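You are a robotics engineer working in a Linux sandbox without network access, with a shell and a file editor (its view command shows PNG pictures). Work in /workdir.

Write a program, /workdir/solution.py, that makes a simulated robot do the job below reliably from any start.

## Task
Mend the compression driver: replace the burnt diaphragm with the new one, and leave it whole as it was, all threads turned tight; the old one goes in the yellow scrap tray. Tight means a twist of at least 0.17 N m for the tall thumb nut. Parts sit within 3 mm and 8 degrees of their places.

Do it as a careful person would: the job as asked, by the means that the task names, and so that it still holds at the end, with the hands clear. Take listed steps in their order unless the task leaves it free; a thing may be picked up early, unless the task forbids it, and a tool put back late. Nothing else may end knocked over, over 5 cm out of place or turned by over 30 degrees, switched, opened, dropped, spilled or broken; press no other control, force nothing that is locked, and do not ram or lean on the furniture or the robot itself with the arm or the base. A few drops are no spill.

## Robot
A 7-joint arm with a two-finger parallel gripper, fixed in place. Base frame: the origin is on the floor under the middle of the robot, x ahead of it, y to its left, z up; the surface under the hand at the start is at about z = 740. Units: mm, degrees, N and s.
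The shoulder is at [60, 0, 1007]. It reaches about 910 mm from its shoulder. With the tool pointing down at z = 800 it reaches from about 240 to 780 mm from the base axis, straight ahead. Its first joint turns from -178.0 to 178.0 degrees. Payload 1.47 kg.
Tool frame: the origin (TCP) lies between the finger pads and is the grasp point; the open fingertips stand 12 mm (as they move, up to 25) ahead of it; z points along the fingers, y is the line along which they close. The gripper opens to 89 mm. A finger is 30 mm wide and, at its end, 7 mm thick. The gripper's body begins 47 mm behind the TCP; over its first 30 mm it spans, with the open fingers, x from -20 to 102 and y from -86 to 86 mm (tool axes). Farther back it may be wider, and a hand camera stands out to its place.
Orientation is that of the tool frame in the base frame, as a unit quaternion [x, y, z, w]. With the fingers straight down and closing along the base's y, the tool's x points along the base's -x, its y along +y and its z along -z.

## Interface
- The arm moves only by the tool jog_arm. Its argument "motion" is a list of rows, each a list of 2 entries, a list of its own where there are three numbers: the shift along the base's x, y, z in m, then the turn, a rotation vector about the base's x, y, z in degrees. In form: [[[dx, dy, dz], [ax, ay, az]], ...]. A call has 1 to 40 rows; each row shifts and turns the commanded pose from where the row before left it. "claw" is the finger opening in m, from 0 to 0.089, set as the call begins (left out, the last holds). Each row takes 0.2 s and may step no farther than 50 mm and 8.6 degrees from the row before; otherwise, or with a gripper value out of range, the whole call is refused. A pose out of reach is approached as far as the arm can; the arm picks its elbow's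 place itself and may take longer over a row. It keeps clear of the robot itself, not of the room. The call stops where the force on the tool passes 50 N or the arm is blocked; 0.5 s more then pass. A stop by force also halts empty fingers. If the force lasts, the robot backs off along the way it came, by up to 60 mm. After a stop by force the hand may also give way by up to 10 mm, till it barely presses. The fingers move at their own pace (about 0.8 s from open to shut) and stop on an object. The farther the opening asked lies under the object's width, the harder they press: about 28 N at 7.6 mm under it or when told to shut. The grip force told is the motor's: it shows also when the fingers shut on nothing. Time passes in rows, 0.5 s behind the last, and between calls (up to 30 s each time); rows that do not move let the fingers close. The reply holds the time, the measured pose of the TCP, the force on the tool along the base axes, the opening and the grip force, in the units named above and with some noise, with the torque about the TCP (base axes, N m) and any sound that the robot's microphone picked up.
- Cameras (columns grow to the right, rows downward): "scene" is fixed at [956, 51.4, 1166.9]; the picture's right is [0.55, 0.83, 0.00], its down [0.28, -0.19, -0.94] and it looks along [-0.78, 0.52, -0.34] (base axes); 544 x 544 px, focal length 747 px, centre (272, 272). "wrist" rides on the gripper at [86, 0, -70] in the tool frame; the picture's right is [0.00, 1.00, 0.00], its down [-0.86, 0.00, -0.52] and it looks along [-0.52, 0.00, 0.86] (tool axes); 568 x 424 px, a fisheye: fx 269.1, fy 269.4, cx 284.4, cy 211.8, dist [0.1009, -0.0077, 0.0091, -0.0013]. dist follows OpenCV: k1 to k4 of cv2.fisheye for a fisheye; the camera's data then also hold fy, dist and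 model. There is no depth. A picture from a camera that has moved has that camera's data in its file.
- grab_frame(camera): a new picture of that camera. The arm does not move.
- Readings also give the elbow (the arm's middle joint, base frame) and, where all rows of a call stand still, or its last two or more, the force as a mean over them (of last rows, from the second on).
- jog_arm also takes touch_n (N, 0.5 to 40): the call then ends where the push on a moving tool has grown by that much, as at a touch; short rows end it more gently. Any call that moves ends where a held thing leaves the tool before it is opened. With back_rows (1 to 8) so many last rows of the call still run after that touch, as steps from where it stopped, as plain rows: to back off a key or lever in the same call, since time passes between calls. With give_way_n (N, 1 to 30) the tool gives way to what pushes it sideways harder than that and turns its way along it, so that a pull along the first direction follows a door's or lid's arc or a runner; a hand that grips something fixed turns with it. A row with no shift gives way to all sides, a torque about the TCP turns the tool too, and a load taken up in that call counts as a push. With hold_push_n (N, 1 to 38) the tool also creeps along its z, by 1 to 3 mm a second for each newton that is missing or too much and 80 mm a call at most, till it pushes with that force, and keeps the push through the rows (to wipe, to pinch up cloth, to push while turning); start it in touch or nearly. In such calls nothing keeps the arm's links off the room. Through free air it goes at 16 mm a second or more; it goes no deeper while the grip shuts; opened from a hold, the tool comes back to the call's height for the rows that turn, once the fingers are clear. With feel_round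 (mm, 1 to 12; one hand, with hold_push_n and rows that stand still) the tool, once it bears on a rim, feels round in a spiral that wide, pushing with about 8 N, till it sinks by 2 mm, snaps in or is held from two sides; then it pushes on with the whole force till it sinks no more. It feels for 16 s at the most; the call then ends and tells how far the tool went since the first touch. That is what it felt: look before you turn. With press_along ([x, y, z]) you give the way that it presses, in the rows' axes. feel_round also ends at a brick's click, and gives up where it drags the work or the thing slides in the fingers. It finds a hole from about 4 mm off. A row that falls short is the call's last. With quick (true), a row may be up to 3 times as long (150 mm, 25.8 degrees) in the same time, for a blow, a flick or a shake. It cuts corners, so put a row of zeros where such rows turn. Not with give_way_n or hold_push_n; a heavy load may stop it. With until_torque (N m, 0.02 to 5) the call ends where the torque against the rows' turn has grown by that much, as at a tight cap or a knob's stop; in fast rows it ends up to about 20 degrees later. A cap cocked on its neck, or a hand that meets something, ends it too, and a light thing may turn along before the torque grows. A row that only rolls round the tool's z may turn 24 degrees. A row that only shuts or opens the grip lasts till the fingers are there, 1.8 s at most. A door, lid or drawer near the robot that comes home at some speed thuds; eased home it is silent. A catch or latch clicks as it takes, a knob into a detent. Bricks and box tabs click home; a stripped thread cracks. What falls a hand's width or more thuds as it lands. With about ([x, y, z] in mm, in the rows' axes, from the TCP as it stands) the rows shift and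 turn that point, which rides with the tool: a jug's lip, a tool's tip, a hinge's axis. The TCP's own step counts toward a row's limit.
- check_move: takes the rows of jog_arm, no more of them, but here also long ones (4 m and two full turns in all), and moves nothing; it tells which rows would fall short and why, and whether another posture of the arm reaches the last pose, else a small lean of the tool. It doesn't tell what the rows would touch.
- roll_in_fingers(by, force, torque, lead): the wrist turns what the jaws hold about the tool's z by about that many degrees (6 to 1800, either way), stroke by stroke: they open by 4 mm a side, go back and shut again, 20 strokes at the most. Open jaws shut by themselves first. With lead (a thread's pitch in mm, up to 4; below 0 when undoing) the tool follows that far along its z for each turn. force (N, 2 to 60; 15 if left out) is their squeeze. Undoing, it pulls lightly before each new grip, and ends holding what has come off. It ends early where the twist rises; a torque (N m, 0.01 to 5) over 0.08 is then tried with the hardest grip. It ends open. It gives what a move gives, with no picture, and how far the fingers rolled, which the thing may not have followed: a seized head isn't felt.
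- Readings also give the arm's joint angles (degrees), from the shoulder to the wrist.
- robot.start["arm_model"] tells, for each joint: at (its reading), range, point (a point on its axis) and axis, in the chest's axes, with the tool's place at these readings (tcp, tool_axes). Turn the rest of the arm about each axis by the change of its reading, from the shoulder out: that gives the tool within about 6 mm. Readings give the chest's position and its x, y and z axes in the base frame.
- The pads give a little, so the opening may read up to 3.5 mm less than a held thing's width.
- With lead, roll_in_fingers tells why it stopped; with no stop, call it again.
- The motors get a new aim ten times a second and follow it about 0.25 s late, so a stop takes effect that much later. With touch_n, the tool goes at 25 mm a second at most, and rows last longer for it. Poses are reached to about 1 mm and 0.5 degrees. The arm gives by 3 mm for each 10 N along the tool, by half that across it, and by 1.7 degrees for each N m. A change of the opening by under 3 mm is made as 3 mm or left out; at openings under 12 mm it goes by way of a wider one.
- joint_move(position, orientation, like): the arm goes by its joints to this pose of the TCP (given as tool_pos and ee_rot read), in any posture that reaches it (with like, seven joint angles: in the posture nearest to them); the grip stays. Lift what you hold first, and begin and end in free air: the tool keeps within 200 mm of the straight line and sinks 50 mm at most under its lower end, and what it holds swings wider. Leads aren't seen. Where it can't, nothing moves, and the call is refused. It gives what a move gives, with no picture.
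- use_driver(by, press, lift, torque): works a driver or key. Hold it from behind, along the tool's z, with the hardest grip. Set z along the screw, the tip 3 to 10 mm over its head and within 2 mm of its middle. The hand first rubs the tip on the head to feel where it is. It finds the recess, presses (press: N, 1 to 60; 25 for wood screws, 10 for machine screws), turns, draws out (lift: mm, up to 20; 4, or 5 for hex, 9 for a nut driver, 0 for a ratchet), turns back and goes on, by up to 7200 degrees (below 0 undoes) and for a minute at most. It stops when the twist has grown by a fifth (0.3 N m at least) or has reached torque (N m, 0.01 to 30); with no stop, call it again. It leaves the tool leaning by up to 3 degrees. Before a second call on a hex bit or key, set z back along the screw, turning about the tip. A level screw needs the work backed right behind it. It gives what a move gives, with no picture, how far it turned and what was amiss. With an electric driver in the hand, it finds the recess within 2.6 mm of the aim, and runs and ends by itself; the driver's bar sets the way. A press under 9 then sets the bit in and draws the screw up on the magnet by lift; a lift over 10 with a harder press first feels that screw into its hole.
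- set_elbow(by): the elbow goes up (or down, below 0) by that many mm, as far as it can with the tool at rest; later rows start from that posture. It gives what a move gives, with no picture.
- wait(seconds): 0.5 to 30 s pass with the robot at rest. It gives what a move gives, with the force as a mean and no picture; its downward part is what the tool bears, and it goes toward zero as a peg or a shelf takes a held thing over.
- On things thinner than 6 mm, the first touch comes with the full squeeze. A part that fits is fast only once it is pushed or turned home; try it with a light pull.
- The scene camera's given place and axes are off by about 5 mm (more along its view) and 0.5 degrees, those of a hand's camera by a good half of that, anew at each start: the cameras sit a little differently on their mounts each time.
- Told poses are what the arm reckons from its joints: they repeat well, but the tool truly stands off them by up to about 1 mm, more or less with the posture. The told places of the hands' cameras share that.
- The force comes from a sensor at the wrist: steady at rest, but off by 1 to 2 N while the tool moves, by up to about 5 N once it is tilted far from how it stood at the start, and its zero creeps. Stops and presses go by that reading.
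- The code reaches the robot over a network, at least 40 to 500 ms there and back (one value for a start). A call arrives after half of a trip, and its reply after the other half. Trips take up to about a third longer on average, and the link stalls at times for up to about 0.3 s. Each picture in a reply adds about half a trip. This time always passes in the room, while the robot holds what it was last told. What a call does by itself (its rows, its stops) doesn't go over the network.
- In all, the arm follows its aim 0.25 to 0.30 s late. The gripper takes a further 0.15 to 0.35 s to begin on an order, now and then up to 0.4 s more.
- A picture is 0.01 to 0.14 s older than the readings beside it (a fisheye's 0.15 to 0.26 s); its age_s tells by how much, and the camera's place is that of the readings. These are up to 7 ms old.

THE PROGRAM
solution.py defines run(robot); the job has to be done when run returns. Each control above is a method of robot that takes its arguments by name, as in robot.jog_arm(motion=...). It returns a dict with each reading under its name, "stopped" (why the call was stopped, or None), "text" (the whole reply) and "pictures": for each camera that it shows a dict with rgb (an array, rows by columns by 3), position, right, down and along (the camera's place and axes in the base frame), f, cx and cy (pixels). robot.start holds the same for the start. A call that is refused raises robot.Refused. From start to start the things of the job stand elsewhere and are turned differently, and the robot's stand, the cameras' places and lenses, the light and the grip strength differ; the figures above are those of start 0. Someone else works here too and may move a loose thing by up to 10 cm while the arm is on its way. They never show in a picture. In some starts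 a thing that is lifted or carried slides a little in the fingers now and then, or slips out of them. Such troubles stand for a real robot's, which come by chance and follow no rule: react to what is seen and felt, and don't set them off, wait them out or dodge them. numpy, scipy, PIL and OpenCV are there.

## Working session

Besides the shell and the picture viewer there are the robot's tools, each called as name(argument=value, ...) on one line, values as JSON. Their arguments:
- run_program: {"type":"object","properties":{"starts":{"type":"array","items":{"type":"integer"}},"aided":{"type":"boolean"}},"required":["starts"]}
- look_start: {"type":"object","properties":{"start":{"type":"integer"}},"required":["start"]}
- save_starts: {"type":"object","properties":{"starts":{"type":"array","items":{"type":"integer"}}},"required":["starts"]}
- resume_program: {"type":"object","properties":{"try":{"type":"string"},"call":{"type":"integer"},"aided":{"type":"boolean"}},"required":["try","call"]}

Start 0 reads:
time_s: 0.0
tool_pos: [281.2, 413.2, 1051.7]
ee_rot: [0.0, 1.0, 0.0, 0.0]
ft_force: [0.0, 0.0, 0.0]
moment: [0.0, 0.0, 0.0]
finger_gap: 88.8
finger_force: 0.1
joint angles: [61.2, -2.1, 0.6, 105.4, 0.0, 76.8, -118.1]
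elbow: [80.1, 37.0, 1302.0]
chest position: [-0.0, -0.0, 1007.1]
chest axes: [[1.0, -0.0004, 0.0], [0.0004, 1.0, 0.0], [0.0, 0.0, 1.0]]
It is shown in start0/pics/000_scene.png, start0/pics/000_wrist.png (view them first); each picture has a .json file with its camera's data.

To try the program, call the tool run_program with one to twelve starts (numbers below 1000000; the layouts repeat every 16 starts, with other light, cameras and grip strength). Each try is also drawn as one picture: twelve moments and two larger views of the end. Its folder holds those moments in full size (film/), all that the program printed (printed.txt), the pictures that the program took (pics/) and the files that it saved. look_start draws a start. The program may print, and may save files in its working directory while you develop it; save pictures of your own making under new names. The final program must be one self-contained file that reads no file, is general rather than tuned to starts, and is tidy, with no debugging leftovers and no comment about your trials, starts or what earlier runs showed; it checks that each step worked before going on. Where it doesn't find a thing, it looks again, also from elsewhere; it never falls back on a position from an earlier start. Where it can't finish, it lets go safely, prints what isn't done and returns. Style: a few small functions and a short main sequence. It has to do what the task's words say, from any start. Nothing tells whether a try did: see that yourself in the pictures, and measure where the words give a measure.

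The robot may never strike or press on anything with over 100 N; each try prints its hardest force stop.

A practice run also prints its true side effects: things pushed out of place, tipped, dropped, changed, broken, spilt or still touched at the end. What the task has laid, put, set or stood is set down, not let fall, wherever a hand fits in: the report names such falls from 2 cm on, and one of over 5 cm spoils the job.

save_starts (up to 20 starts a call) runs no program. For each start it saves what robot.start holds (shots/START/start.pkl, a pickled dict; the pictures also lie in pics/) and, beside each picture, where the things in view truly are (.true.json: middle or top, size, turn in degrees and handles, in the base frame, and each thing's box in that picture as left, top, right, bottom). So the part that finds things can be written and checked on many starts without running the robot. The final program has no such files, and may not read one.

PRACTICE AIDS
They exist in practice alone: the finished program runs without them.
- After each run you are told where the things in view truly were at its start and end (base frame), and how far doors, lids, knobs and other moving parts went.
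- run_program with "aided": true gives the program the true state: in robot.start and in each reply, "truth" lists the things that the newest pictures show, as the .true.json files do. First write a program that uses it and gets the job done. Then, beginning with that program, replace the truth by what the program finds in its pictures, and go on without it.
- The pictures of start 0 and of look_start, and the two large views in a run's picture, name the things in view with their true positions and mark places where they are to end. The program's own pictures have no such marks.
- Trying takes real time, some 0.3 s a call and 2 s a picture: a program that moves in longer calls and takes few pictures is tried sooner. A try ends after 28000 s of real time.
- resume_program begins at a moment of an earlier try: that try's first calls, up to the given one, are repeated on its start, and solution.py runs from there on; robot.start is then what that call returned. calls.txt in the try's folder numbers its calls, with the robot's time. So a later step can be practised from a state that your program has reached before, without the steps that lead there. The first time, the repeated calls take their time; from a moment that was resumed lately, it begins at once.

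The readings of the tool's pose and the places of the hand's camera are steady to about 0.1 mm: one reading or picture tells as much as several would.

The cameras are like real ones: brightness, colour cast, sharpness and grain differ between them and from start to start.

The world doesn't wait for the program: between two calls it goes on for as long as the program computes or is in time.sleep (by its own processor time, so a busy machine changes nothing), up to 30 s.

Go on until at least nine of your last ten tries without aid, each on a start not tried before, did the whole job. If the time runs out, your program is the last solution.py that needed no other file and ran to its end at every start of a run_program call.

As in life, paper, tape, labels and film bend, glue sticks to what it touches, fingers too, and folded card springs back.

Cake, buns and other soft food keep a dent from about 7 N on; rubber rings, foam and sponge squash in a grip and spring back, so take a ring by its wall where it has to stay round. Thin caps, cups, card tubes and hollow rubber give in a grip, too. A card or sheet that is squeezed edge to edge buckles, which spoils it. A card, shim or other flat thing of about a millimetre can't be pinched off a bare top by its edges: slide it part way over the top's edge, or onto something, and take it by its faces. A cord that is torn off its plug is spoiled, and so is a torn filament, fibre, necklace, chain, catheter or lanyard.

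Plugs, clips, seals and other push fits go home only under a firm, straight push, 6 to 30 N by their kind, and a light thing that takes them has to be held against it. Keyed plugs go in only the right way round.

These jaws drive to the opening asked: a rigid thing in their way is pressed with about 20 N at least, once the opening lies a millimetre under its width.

```bash
cd /workdir; ls -laR . | head -50; cat start0/pics/*.json; nproc; free -g; python3 -c "import cv2, scipy, numpy; print(cv2.__version__, scipy.__version__, numpy.__version__)"; pip list 2>/dev/null
```

```text
.:
total 16
drwxr-xr-x  4 agent agent 4096 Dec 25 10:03 .
drwxr-xr-x 22 root  root  4096 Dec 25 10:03 ..
drwxr-xr-x  2 agent agent 4096 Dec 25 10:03 pics
drwxr-xr-x  3 agent agent 4096 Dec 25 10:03 start0

./pics:
total 8
drwxr-xr-x 2 agent agent 4096 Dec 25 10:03 .
drwxr-xr-x 4 agent agent 4096 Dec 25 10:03 ..

./start0:
total 12
drwxr-xr-x 3 agent agent 4096 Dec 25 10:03 .
drwxr-xr-x 4 agent agent 4096 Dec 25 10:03 ..
drwxr-xr-x 2 agent agent 4096 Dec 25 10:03 pics

./start0/pics:
total 888
drwxr-xr-x 2 agent agent   4096 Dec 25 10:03 .
drwxr-xr-x 3 agent agent   4096 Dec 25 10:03 ..
-rw-r--r-- 1 agent agent    193 Jan  1  1970 000_scene.json
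-rw-r--r-- 1 agent agent 513592 Jan  1  1970 000_scene.png
-rw-r--r-- 1 agent agent    271 Jan  1  1970 000_wrist.json
-rw-r--r-- 1 agent agent 376334 Jan  1  1970 000_wrist.png
{"position": [956.0, 51.4, 1166.9], "right": [0.5516, 0.8341, 0.0], "down": [0.285, -0.1885, -0.9398], "along": [-0.7839, 0.5184, -0.3417], "f": 747.3, "cx": 272.0, "cy": 272.0, "age_s": 0.023}{"position": [194.7, 413.4, 1122.3], "right": [0.0006, 1.0, -0.0008], "down": [0.8556, -0.0001, 0.5176], "along": [0.5176, -0.001, -0.8556], "f": 269.1, "cx": 284.4, "cy": 211.8, "fy": 269.4, "dist": [0.1009, -0.0077, 0.0091, -0.0013], "model": "fisheye", "age_s": 0.211}2
               total        used        free      shared  buff/cache   available
Mem:               3           0           3           0           0           3
Swap:              0           0           0
4.12.0 1.16.1 2.3.5
```

View /workdir/start0/pics/000_scene.png

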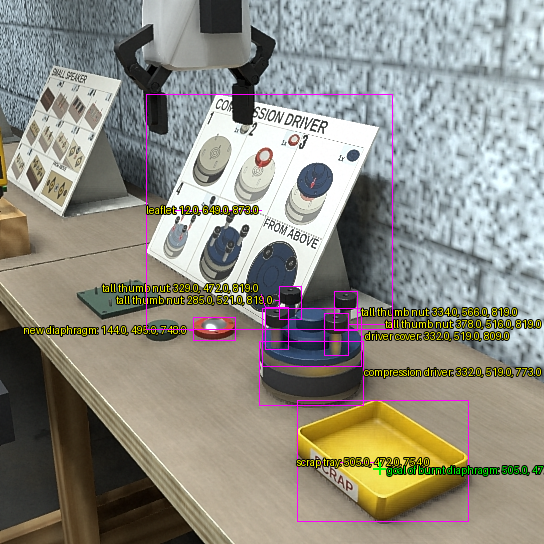

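View /workdir/start0/pics/000_wrist.png

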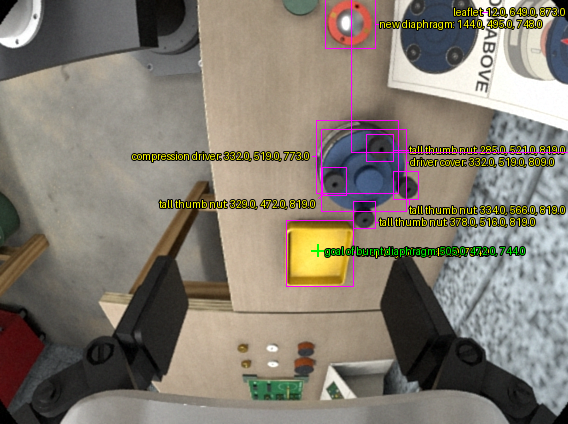

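save_starts(starts=[0,1,2,3,4,5,6,7,8,9,10,11,12,13,14,15])

```text
shots/0: start.pkl, pics/000_scene.true.json, pics/000_wrist.true.json
shots/1: start.pkl, pics/000_scene.true.json, pics/000_wrist.true.json
shots/2: start.pkl, pics/000_scene.true.json, pics/000_wrist.true.json
shots/3: start.pkl, pics/000_scene.true.json, pics/000_wrist.true.json
shots/4: start.pkl, pics/000_scene.true.json, pics/000_wrist.true.json
shots/5: start.pkl, pics/000_scene.true.json, pics/000_wrist.true.json
shots/6: start.pkl, pics/000_scene.true.json, pics/000_wrist.true.json
shots/7: start.pkl, pics/000_scene.true.json, pics/000_wrist.true.json
shots/8: start.pkl, pics/000_scene.true.json, pics/000_wrist.true.json
shots/9: start.pkl, pics/000_scene.true.json, pics/000_wrist.true.json
shots/10: start.pkl, pics/000_scene.true.json, pics/000_wrist.true.json
shots/11: start.pkl, pics/000_scene.true.json, pics/000_wrist.true.json
shots/12: start.pkl, pics/000_scene.true.json, pics/000_wrist.true.json
shots/13: start.pkl, pics/000_scene.true.json, pics/000_wrist.true.json
shots/14: start.pkl, pics/000_scene.true.json, pics/000_wrist.true.json
shots/15: start.pkl, pics/000_scene.true.json, pics/000_wrist.true.json
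```

```bash
cd /workdir; ls -R shots | head -30; cat shots/0/pics/*.true.json; python3 -c "
import pickle
d=pickle.load(open('shots/0/start.pkl','rb'))
for k,v in d.items():
    if k=='pictures':
        for c,p in v.items(): print(c,{a:b for a,b in p.items() if a!='rgb'})
    else: print(k,v)
"
```

```text
shots:
0
1
10
11
12
13
14
15
2
3
4
5
6
7
8
9

shots/0:
pics
start.pkl

shots/0/pics:
000_scene.json
000_scene.png
000_scene.true.json
000_wrist.json
000_wrist.png
000_wrist.true.json

{"time_s": 0.0, "things": [{"name": "compression driver", "centre": [332.0, 519.0, 773.0], "size": [120.0, 120.0, 66.0], "yaw": -48.0, "tilt": 0, "foot_top_z": [740.0, 806.0], "box": [259, 341, 363, 405]}, {"name": "new diaphragm", "centre": [144.0, 495.0, 748.0], "size": [55.0, 55.0, 16.0], "yaw": 69.0, "tilt": 0, "foot_top_z": [740.0, 756.0], "box": [193, 317, 235, 340]}, {"name": "driver cover", "centre": [332.0, 519.0, 809.0], "size": [113.0, 113.0, 38.0], "yaw": -48.0, "tilt": 0, "foot_top_z": [790.0, 827.0], "box": [262, 308, 361, 366]}, {"name": "tall thumb nut", "centre": [285.0, 521.0, 819.0], "size": [25.0, 25.0, 42.0], "yaw": -48.0, "tilt": 0, "foot_top_z": [798.0, 840.0], "box": [279, 286, 301, 319]}, {"name": "tall thumb nut", "centre": [329.0, 472.0, 819.0], "size": [25.0, 25.0, 42.0], "yaw": -48.0, "tilt": 0, "foot_top_z": [798.0, 840.0], "box": [265, 307, 288, 349]}, {"name": "tall thumb nut", "centre": [378.0, 516.0, 819.0], "size": [25.0, 25.0, 42.0], "yaw": -48.0, "tilt": 0, "foot_top_z": [798.0, 840.0], "box": [324, 313, 348, 355]}, {"name": "tall thumb nut", "centre": [334.0, 566.0, 819.0], "size": [25.0, 25.0, 42.0], "yaw": -48.0, "tilt": 0, "foot_top_z": [798.0, 840.0], "box": [334, 291, 357, 330]}, {"name": "yellow scrap tray", "top": [505.0, 472.0, 744.0], "size":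 [120.0, 100.0], "yaw": 0.0}, {"name": "scrap tray", "centre": [505.0, 472.0, 754.0], "size": [130.0, 110.0, 28.0], "yaw": 0.0, "tilt": 0, "foot_top_z": [740.0, 768.0], "box": [297, 400, 468, 521]}, {"name": "leaflet", "centre": [12.0, 649.0, 873.0], "size": [420.0, 193.0, 265.0], "yaw": 0.0, "tilt": 0, "foot_top_z": [740.0, 1005.0], "box": [146, 94, 392, 329]}]}{"time_s": 0.0, "things": [{"name": "compression driver", "centre": [332.0, 519.0, 773.0], "size": [120.0, 120.0, 66.0], "yaw": -48.0, "tilt": 0, "foot_top_z": [740.0, 806.0], "box": [316, 120, 398, 193]}, {"name": "new diaphragm", "centre": [144.0, 495.0, 748.0], "size": [55.0, 55.0, 16.0], "yaw": 69.0, "tilt": 0, "foot_top_z": [740.0, 756.0], "box": [325, -1, 375, 48]}, {"name": "driver cover", "centre": [332.0, 519.0, 809.0], "size": [113.0, 113.0, 38.0], "yaw": -48.0, "tilt": 0, "foot_top_z": [790.0, 827.0], "box": [321, 129, 406, 211]}, {"name": "tall thumb nut", "centre": [285.0, 521.0, 819.0], "size": [25.0, 25.0, 42.0], "yaw": -48.0, "tilt": 0, "foot_top_z": [798.0, 840.0], "box": [366, 134, 393, 161]}, {"name": "tall thumb nut", "centre": [329.0, 472.0, 819.0], "size": [25.0, 25.0, 42.0], "yaw": -48.0, "tilt": 0, "foot_top_z": [798.0, 840.0], "box": [322, 167, 346, 195]}, {"name": "tall thumb nut", "centre": [378.0, 516.0, 819.0], "size": [25.0, 25.0, 42.0], "yaw": -48.0, "tilt": 0, "foot_top_z": [798.0, 840.0], "box": [353, 201, 375, 228]}, {"name": "tall thumb nut", "centre": [334.0, 566.0, 819.0], "size": [25.0, 25.0, 42.0], "yaw": -48.0, "tilt": 0, "foot_top_z": [798.0, 840.0], "box": [393, 171, 418, 199]}, {"name": "yellow scrap tray", "top": [505.0, 472.0, 744.0], "size": [120.0, 100.0], "yaw": 0.0}, {"name": "scrap tray", "centre": [505.0, 472.0, 754.0], "size": [130.0, 110.0, 28.0], "yaw": 0.0, "tilt":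 0, "foot_top_z": [740.0, 768.0], "box": [286, 220, 353, 286]}, {"name": "leaflet", "centre": [12.0, 649.0, 873.0], "size": [420.0, 193.0, 265.0], "yaw": 0.0, "tilt": 0, "foot_top_z": [740.0, 1005.0], "box": [351, -131, 627, 152]}]}stopped None
text time_s: 0.0
tool_pos: [281.2, 413.2, 1051.7]
ee_rot: [0.0, 1.0, 0.0, 0.0]
ft_force: [0.0, 0.0, 0.0]
moment: [0.0, 0.0, 0.0]
finger_gap: 88.8
finger_force: 0.1
joint angles: [61.2, -2.1, 0.6, 105.4, 0.0, 76.8, -118.1]
elbow: [80.1, 37.0, 1302.0]
chest position: [-0.0, -0.0, 1007.1]
chest axes: [[1.0, -0.0004, 0.0], [0.0004, 1.0, 0.0], [0.0, 0.0, 1.0]]
time_s 0.0
tool_pos [281.2, 413.2, 1051.7]
ee_rot [0.0, 1.0, 0.0, 0.0]
ft_force [0.0, 0.0, 0.0]
moment [0.0, 0.0, 0.0]
finger_gap 88.8
finger_force 0.1
joint angles [61.2, -2.1, 0.6, 105.4, 0.0, 76.8, -118.1]
elbow [80.1, 37.0, 1302.0]
chest position [-0.0, -0.0, 1007.1]
chest axes [[1.0, -0.0004, 0.0], [0.0004, 1.0, 0.0], [0.0, 0.0, 1.0]]
scene {'position': array([ 956. ,   51.4, 1166.9]), 'right': array([0.5516, 0.8341, 0.    ]), 'down': array([ 0.285 , -0.1885, -0.9398]), 'along': array([-0.7839,  0.5184, -0.3417]), 'f': 747.3, 'cx': 272.0, 'cy': 272.0, 'age_s': 0.023}
wrist {'position': array([ 194.7,  413.4, 1122.3]), 'right': array([ 6.e-04,  1.e+00, -8.e-04]), 'down': array([ 8.556e-01, -1.000e-04,  5.176e-01]), 'along': array([ 0.5176, -0.001 , -0.8556]), 'f': 269.1, 'cx': 284.4, 'cy': 211.8, 'fy': 269.4, 'dist': array([ 0.1009, -0.0077,  0.0091, -0.0013]), 'model': 'fisheye', 'age_s': 0.211}
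arm_model {'at': [61.21, -2.11, 0.65, 105.37, 0.02, 76.76, -118.13], 'range': [[-175.0, 175.0], [-116.0, 118.0], [-175.0, 175.0], [-3.0, 181.0], [-175.0, 175.0], [-95.0, 178.0], [-175.0, 175.0]], 'point': [[60.0, 0.0, 0.0], [60.0, 0.0, 0.0], [54.8, -9.4, 292.8], [79.6, 36.8, 294.7], [245.2, 346.4, 291.6], [245.2, 346.4, 291.6], [281.1, 413.4, 194.6]], 'axis': [[0.0, 0.0, 1.0], [-0.8764, 0.4817, 0.0], [-0.0177, -0.0322, 0.9993], [-0.8817, 0.4718, -0.0004], [0.4593, 0.8582, -0.2294], [-0.8817, 0.4718, -0.0001], [0.0, -0.0003, -1.0]], 'slides': [False, False, False, False, False, False, False], 'tcp': [281.1, 413.4, 44.8], 'tool_axes': [[-1.0, 0.0004, 0.0], [0.0004, 1.0, -0.0003], [0.0, -0.0003, -1.0]]}
```

```bash
cd /workdir; python3 -c "
import pickle,json
for s in range(16):
    d=pickle.load(open(f'shots/{s}/start.pkl','rb'))
    print(s,d['tool_pos'],d['ee_rot'],d['joint angles'],d['pictures']['scene']['position'],d['pictures']['scene']['f'])
    seen={}
    for c in ('scene','wrist'):
        for t in json.load(open(f'shots/{s}/pics/000_{c}.true.json'))['things']:
            seen.setdefault((t['name'],tuple(t.get('centre',t.get('top'))),tuple(t['size']),t['yaw']),[]).append(c[0])
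    for k,v in seen.items():
        if 'nut' in k[0] or 'yellow' in k[0] or 'cover' in k[0]: continue
        print('    ',k,v)
    print('     nuts',sum('nut' in k[0] for k in seen), set(k[2] for k in seen if 'nut' in k[0]), [k[2] for k in seen if 'cover' in k[0]])
"
python3 -c "
from PIL import Image
for c,(w,h) in (('scene',(544,544)),('wrist',(568,424))):
  for b in range(2):
    M=Image.new('RGB',(w*4,h*2))
    for i in range(8):
        M.paste(Image.open(f'shots/{b*8+i}/pics/000_{c}.png'),((i%4)*w,(i//4)*h))
    M.save(f'pics/m_{c}{b}.png')
"
```

```text
0 [281.2, 413.2, 1051.7] [0.0, 1.0, 0.0, 0.0] [61.2, -2.1, 0.6, 105.4, 0.0, 76.8, -118.1] [ 956.    51.4 1166.9] 747.3
     ('compression driver', (332.0, 519.0, 773.0), (120.0, 120.0, 66.0), -48.0) ['s', 'w']
     ('new diaphragm', (144.0, 495.0, 748.0), (55.0, 55.0, 16.0), 69.0) ['s', 'w']
     ('scrap tray', (505.0, 472.0, 754.0), (130.0, 110.0, 28.0), 0.0) ['s', 'w']
     ('leaflet', (12.0, 649.0, 873.0), (420.0, 193.0, 265.0), 0.0) ['s', 'w']
     nuts 4 {(25.0, 25.0, 42.0)} [(113.0, 113.0, 38.0)]
1 [-210.6, 462.3, 1068.3] [0.0, 1.0, 0.0, 0.0] [94.6, 13.0, 30.0, 86.1, -6.5, 82.6, -55.2] [ 471.9  110.8 1633. ] 700.6Traceback (most recent call last):
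  File "<string>", line 9, in <module>
    seen.setdefault((t['name'],tuple(t.get('centre',t.get('top'))),tuple(t['size']),t['yaw']),[]).append(c[0])
                                                                         ~^^^^^^^^
KeyError: 'size'
```

View /workdir/pics/m_scene0.png

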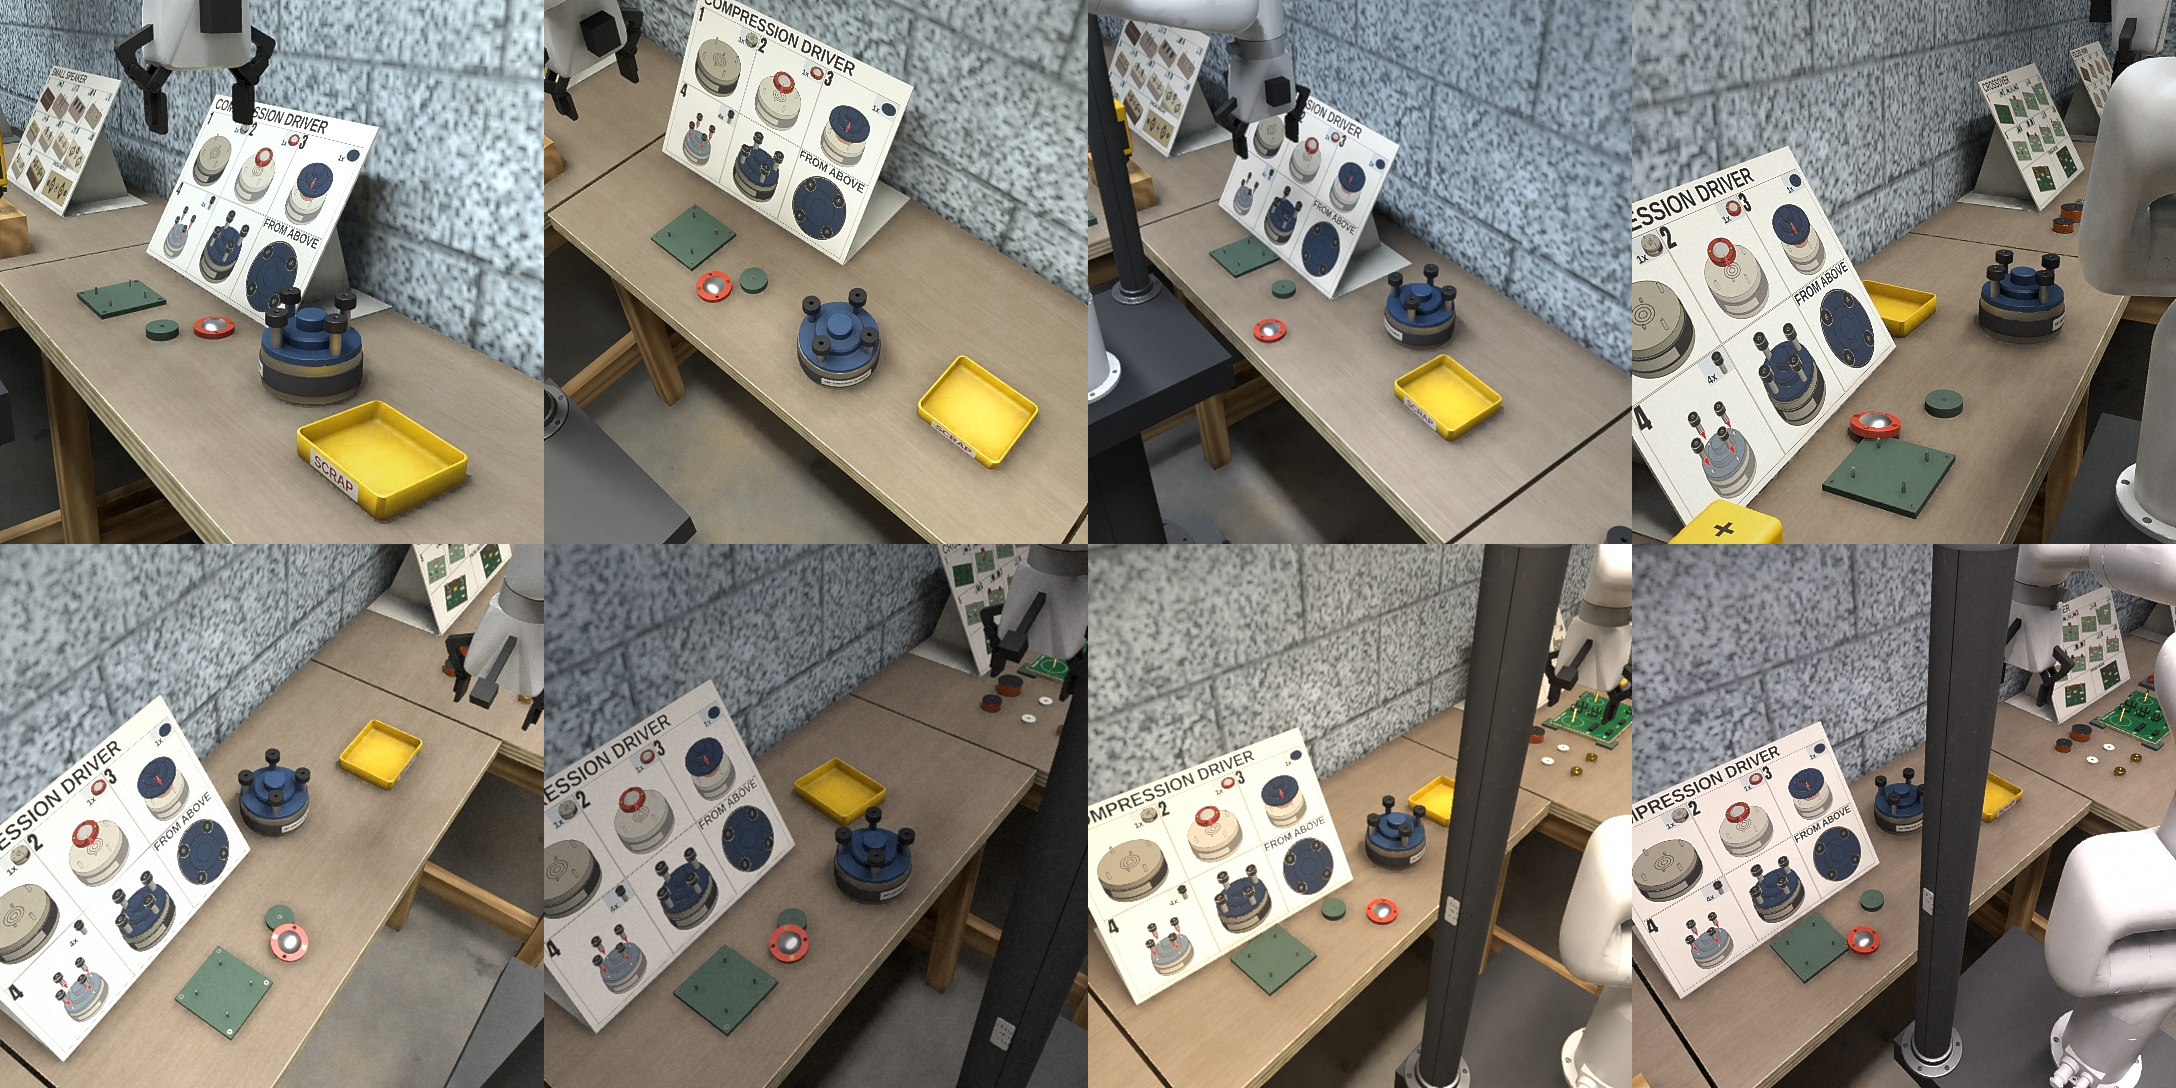

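View /workdir/pics/m_wrist0.png

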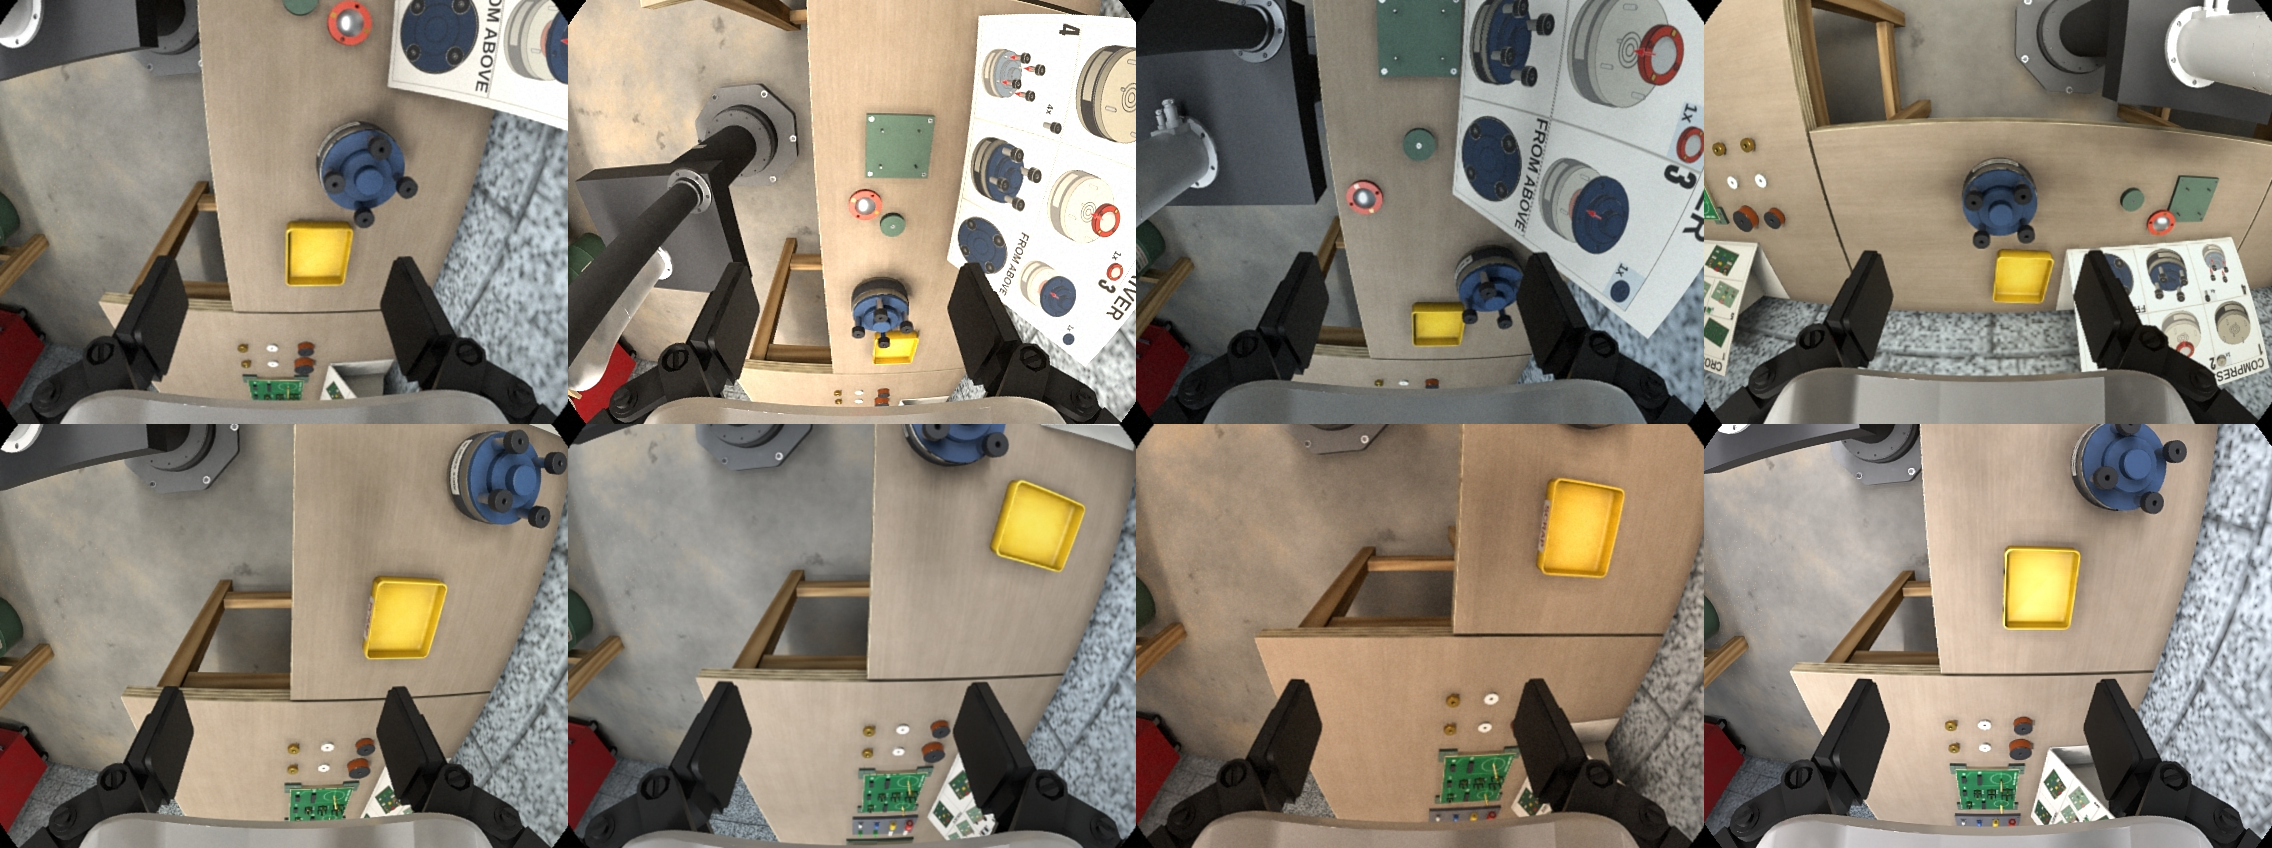

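```bash
cd /workdir; python3 -c "
import pickle,json
for s in range(16):
    d=pickle.load(open(f'shots/{s}/start.pkl','rb'))
    print(s,d['tool_pos'],d['ee_rot'],d['joint angles'],d['pictures']['scene']['position'],d['pictures']['scene']['f'])
    seen={}
    for c in ('scene','wrist'):
        for t in json.load(open(f'shots/{s}/pics/000_{c}.true.json'))['things']:
            seen.setdefault((t['name'],tuple(t.get('centre',t.get('top',[]))),tuple(t.get('size',[])),t.get('yaw')),[]).append(c[0])
    for k,v in seen.items():
        if 'tall thumb nut'==k[0] or 'yellow' in k[0] or 'driver cover'==k[0]: continue
        print('    ',k,v)
    print('     nuts',sum('nut' in k[0] for k in seen), set(k[2] for k in seen if 'nut' in k[0]), [k[2] for k in seen if 'cover' in k[0]])
"; cat shots/1/pics/000_wrist.true.json
```

```text
0 [281.2, 413.2, 1051.7] [0.0, 1.0, 0.0, 0.0] [61.2, -2.1, 0.6, 105.4, 0.0, 76.8, -118.1] [ 956.    51.4 1166.9] 747.3
     ('compression driver', (332.0, 519.0, 773.0), (120.0, 120.0, 66.0), -48.0) ['s', 'w']
     ('new diaphragm', (144.0, 495.0, 748.0), (55.0, 55.0, 16.0), 69.0) ['s', 'w']
     ('scrap tray', (505.0, 472.0, 754.0), (130.0, 110.0, 28.0), 0.0) ['s', 'w']
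     ('leaflet', (12.0, 649.0, 873.0), (420.0, 193.0, 265.0), 0.0) ['s', 'w']
     nuts 4 {(25.0, 25.0, 42.0)} [(113.0, 113.0, 38.0)]
1 [-210.6, 462.3, 1068.3] [0.0, 1.0, 0.0, 0.0] [94.6, 13.0, 30.0, 86.1, -6.5, 82.6, -55.2] [ 471.9  110.8 1633. ] 700.6
     ('compression driver', (152.0, 519.0, 773.0), (120.0, 120.0, 66.0), 53.0) ['s', 'w']
     ('new diaphragm', (-74.0, 483.0, 748.0), (55.0, 55.0, 16.0), 60.0) ['s', 'w']
     ('leaflet', (-164.0, 737.0, 873.0), (420.0, 193.0, 265.0), 2.0) ['s', 'w']
     ('electric cross screwdriver shaft', (-517.0, 450.0, 795.0), (), None) ['s', 'w']
     ('woofer screw', (-495.0, 329.0, 756.0), (9.0, 9.0, 16.0), 180.0) ['s', 'w']
     nuts 4 {(25.0, 25.0, 42.0)} [(113.0, 113.0, 38.0)]
2 [40.2, 385.1, 1030.5] [0.001, 1.0, -0.002, 0.001] [91.0, -17.9, 1.8, 124.6, 0.4, 73.5, -87.4] [1016.7 -184.  1575.4] 747.3
     ('compression driver', (298.0, 506.0, 773.0), (120.0, 120.0, 66.0), -17.0) ['s', 'w']
     ('new diaphragm', (148.0, 299.0, 748.0), (55.0, 55.0, 16.0), 24.0) ['s', 'w']
     ('leaflet', (-67.0, 532.0, 873.0), (420.0, 193.0, 265.0), -1.0) ['s', 'w']
     nuts 4 {(25.0, 25.0, 42.0)} [(113.0, 113.0, 38.0)]
3 [199.7, -331.6, 1075.1] [0.0, 1.0, -0.001, 0.0] [-67.0, -23.1, -0.2, 121.8, -0.1, 81.2, 112.9] [  50.   636.3 1204.2] 747.3
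     ('compression driver', (315.0, -311.0, 773.0), (120.0, 120.0, 66.0), -82.0) ['s', 'w']
     ('new diaphragm', (381.0, 13.0, 754.0), (55.0, 55.0, 16.0), -179.0) ['s', 'w']
     nuts 4 {(25.0, 25.0, 42.0)} [(113.0, 113.0, 38.0)]
4 [314.7, 389.8, 1034.0] [0.001, 1.0, 0.0, 0.0] [56.4, -2.6, 0.4, 108.8, 0.0, 73.8, -123.1] [-376.7  269.3 1605. ] 626.0
     ('compression driver', (187.0, 662.0, 773.0), (120.0, 120.0, 66.0), -7.0) ['s', 'w']
     ('new diaphragm', (-13.0, 496.0, 754.0), (55.0, 55.0, 16.0), 107.0) ['s', 'w']
     ('scrap tray', (405.0, 572.0, 754.0), (130.0, 110.0, 28.0), 0.0) ['s', 'w']
     nuts 4 {(25.0, 25.0, 42.0)} [(113.0, 113.0, 38.0)]
5 [382.5, 372.5, 1064.5] [0.001, 1.0, 0.0, 0.0] [48.5, 2.6, 0.6, 97.8, 0.0, 79.5, -130.8] [-395.9  125.5 1519.1] 658.6
     ('compression driver', (213.0, 492.0, 773.0), (120.0, 120.0, 66.0), -8.0) ['s', 'w']
     ('new diaphragm', (29.0, 507.0, 755.0), (55.0, 55.0, 16.0), -130.0) ['s', 'w']
     ('scrap tray', (340.0, 649.0, 754.0), (130.0, 110.0, 28.0), 82.0) ['s', 'w']
     nuts 4 {(25.0, 25.0, 42.0)} [(113.0, 113.0, 38.0)]
6 [444.1, 296.6, 1044.9] [0.0, 1.0, -0.001, 0.0] [35.3, 1.2, 2.4, 102.8, -0.1, 76.2, -142.3] [-446.7   -3.  1478.4] 547.3
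     ('compression driver', (212.0, 504.0, 773.0), (120.0, 120.0, 66.0), 14.0) ['s', 'w']
     ('new diaphragm', (70.0, 416.0, 748.0), (55.0, 55.0, 16.0), -147.0) ['s', 'w']
     ('scrap tray', (405.0, 522.0, 754.0), (130.0, 110.0, 28.0), 0.0) ['s', 'w']
     ('brass thumb nut', (725.0, 360.0, 747.0), (26.0, 26.0, 15.0), -180.0) ['s', 'w']
     ('nylon clamp washer', (725.0, 435.0, 744.0), (28.0, 28.0, 8.0), -180.0) ['s', 'w']
     nuts 5 {(26.0, 26.0, 15.0), (25.0, 25.0, 42.0)} [(113.0, 113.0, 38.0)]
7 [338.9, 392.8, 1075.6] [0.0, 1.0, 0.0, 0.0] [52.6, 0.5, 2.0, 98.5, 0.0, 81.0, -125.3] [-372.6  -42.2 1481.8] 504.8
     ('compression driver', (220.0, 564.0, 773.0), (120.0, 120.0, 66.0), -18.0) ['s', 'w']
     ('new diaphragm', (-55.0, 374.0, 753.0), (55.0, 55.0, 16.0), 0.0) ['s', 'w']
     ('scrap tray', (405.0, 472.0, 754.0), (130.0, 110.0, 28.0), 0.0) ['s', 'w']
     nuts 4 {(25.0, 25.0, 42.0)} [(113.0, 113.0, 38.0)]
8 [63.7, -456.3, 1045.3] [-0.001, 1.0, 0.0, -0.001] [-88.9, -4.5, -0.6, 109.0, -0.1, 75.5, 90.5] [  25.7  523.4 1433.5] 735.0
     ('compression driver', (330.0, -279.0, 773.0), (120.0, 120.0, 66.0), -80.0) ['s', 'w']
     ('new diaphragm', (347.0, -19.0, 754.0), (55.0, 55.0, 16.0), 133.0) ['s', 'w']
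     ('scrap tray', (372.0, -455.0, 754.0), (130.0, 110.0, 28.0), -90.0) ['s', 'w']
     nuts 4 {(25.0, 25.0, 42.0)} [(113.0, 113.0, 38.0)]
9 [373.1, 119.8, 1095.7] [0.0, 1.0, 0.0, 0.001] [69.5, -35.5, -33.8, 121.0, -18.9, 89.6, -139.0] [ 941.4  -71.3 1844.8] 747.3
     ('compression driver', (316.0, 471.0, 773.0), (120.0, 120.0, 66.0), -30.0) ['s', 'w']
     ('new diaphragm', (49.0, 494.0, 752.0), (55.0, 55.0, 16.0), -133.0) ['s', 'w']
     nuts 4 {(25.0, 25.0, 42.0)} [(113.0, 113.0, 38.0)]
10 [441.9, 219.2, 1019.6] [0.0, 1.0, -0.001, 0.0] [35.9, -7.2, -5.7, 116.1, -0.8, 71.1, -149.5] [ 117.4  103.8 1729.9] 524.6
     ('compression driver', (376.0, 569.0, 773.0), (120.0, 120.0, 66.0), -11.0) ['s', 'w']
     ('new diaphragm', (174.0, 297.0, 748.0), (55.0, 55.0, 16.0), -142.0) ['s', 'w']
     ('scrap tray', (505.0, 422.0, 754.0), (130.0, 110.0, 28.0), 0.0) ['s', 'w']
     nuts 4 {(25.0, 25.0, 42.0)} [(113.0, 113.0, 38.0)]
11 [42.2, 356.5, 1054.1] [-0.001, 1.0, 0.001, 0.0] [92.8, -23.8, 0.1, 125.8, 0.1, 77.9, -87.3] [ 650.5  -95.3 1514.5] 747.3
     ('compression driver', (293.0, 479.0, 773.0), (120.0, 120.0, 66.0), -20.0) ['s', 'w']
     ('new diaphragm', (157.0, 416.0, 748.0), (55.0, 55.0, 16.0), -92.0) ['s', 'w']
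     ('leaflet', (-12.0, 595.0, 873.0), (420.0, 193.0, 265.0), 1.0) ['s', 'w']
     nuts 4 {(25.0, 25.0, 42.0)} [(113.0, 113.0, 38.0)]
12 [-125.7, 424.6, 1010.1] [0.0, 1.0, 0.0, 0.0] [113.1, -2.6, 0.5, 112.7, 0.0, 69.9, -66.5] [-856.5 -356.9 1906.6] 747.3
     ('compression driver', (233.0, 604.0, 773.0), (120.0, 120.0, 66.0), 18.0) ['s', 'w']
     ('new diaphragm', (124.0, 466.0, 748.0), (55.0, 55.0, 16.0), 180.0) ['s', 'w']
     ('leaflet', (-85.0, 622.0, 873.0), (420.0, 193.0, 265.0), 0.0) ['s', 'w']
     ('electric cross screwdriver', (-467.0, 349.0, 899.0), (42.0, 42.0, 134.0), 0.0) ['s', 'w']
     ('way bar (green end pushed in: it drives in; red: o', (-467.0, 344.0, 848.0), (), None) ['s', 'w']
     nuts 4 {(25.0, 25.0, 42.0)} [(113.0, 113.0, 38.0)]
13 [368.1, 358.4, 1081.1] [0.001, 1.0, 0.0, 0.0] [47.3, -1.2, 2.0, 99.5, 0.1, 81.7, -130.7] [-327.8   75.3 1562.5] 579.3
     ('compression driver', (191.0, 402.0, 773.0), (120.0, 120.0, 66.0), 47.0) ['s', 'w']
     ('new diaphragm', (314.0, 578.0, 748.0), (55.0, 55.0, 16.0), -3.0) ['s', 'w']
     ('scrap tray', (455.0, 472.0, 754.0), (130.0, 110.0, 28.0), 0.0) ['s', 'w']
     nuts 4 {(25.0, 25.0, 42.0)} [(113.0, 113.0, 38.0)]
14 [379.4, 183.4, 1002.0] [0.0, 1.0, 0.0, 0.0] [56.3, -22.8, -22.9, 131.7, -9.3, 69.7, -141.8] [-268.6 -110.8 1468.3] 580.6
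     ('compression driver', (318.0, 463.0, 773.0), (120.0, 120.0, 66.0), -22.0) ['s', 'w']
     ('new diaphragm', (58.0, 314.0, 748.0), (55.0, 55.0, 16.0), 34.0) ['s', 'w']
     ('scrap tray', (505.0, 422.0, 754.0), (130.0, 110.0, 28.0), 0.0) ['s', 'w']
     nuts 4 {(25.0, 25.0, 42.0)} [(113.0, 113.0, 38.0)]
15 [396.3, 239.2, 1074.9] [-0.001, 1.0, 0.0, 0.001] [45.0, -13.1, -8.4, 112.8, -2.0, 80.1, -142.9] [-606.9  104.4 1339.1] 637.1
     ('compression driver', (221.0, 462.0, 773.0), (120.0, 120.0, 66.0), 53.0) ['s', 'w']
     ('new diaphragm', (-36.0, 431.0, 748.0), (55.0, 55.0, 16.0), -22.0) ['s', 'w']
     ('scrap tray', (405.0, 422.0, 754.0), (130.0, 110.0, 28.0), 0.0) ['s', 'w']
     nuts 4 {(25.0, 25.0, 42.0)} [(113.0, 113.0, 38.0)]
{"time_s": 0.0, "things": [{"name": "compression driver", "centre": [152.0, 519.0, 773.0], "size": [120.0, 120.0, 66.0], "yaw": 53.0, "tilt": 0, "foot_top_z": [740.0, 806.0], "box": [283, 276, 342, 313]}, {"name": "new diaphragm", "centre": [-74.0, 483.0, 748.0], "size": [55.0, 55.0, 16.0], "yaw": 60.0, "tilt": 0, "foot_top_z": [740.0, 756.0], "box": [281, 189, 314, 220]}, {"name": "driver cover", "centre": [152.0, 519.0, 809.0], "size": [113.0, 113.0, 38.0], "yaw": 53.0, "tilt": 0, "foot_top_z": [790.0, 827.0], "box": [284, 293, 341, 332]}, {"name": "tall thumb nut", "centre": [158.0, 473.0, 819.0], "size": [25.0, 25.0, 42.0], "yaw": 53.0, "tilt": 0, "foot_top_z": [798.0, 840.0], "box": [284, 316, 297, 338]}, {"name": "tall thumb nut", "centre": [198.0, 526.0, 819.0], "size": [25.0, 25.0, 42.0], "yaw": 53.0, "tilt": 0, "foot_top_z": [798.0, 840.0], "box": [309, 332, 323, 348]}, {"name": "tall thumb nut", "centre": [145.0, 565.0, 819.0], "size": [25.0, 25.0, 42.0], "yaw": 53.0, "tilt": 0, "foot_top_z": [798.0, 840.0], "box": [331, 311,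 346, 335]}, {"name": "tall thumb nut", "centre": [105.0, 513.0, 819.0], "size": [25.0, 25.0, 42.0], "yaw": 53.0, "tilt": 0, "foot_top_z": [798.0, 840.0], "box": [305, 298, 321, 323]}, {"name": "yellow scrap tray", "top": [355.0, 572.0, 744.0], "size": [120.0, 100.0], "yaw": 0.0}, {"name": "leaflet", "centre": [-164.0, 737.0, 873.0], "size": [420.0, 193.0, 265.0], "yaw": 2.0, "tilt": 0, "foot_top_z": [740.0, 1005.0], "box": [359, -49, 618, 393]}, {"name": "electric cross screwdriver shaft", "centre": [-517.0, 450.0, 795.0], "moves": "turns", "axis": [0.0, -0.01, 1.0], "pivot": [-517.0, 450.0, 746.0], "now": -0.0, "shut_open": [0.0, 360.0], "box": [269, -134, 276, -130]}, {"name": "woofer screw", "centre": [-495.0, 329.0, 756.0], "size": [9.0, 9.0, 16.0], "yaw": 180.0, "tilt": 0, "foot_top_z": [748.0, 764.0], "box": [170, -90, 181, -80]}]}
```

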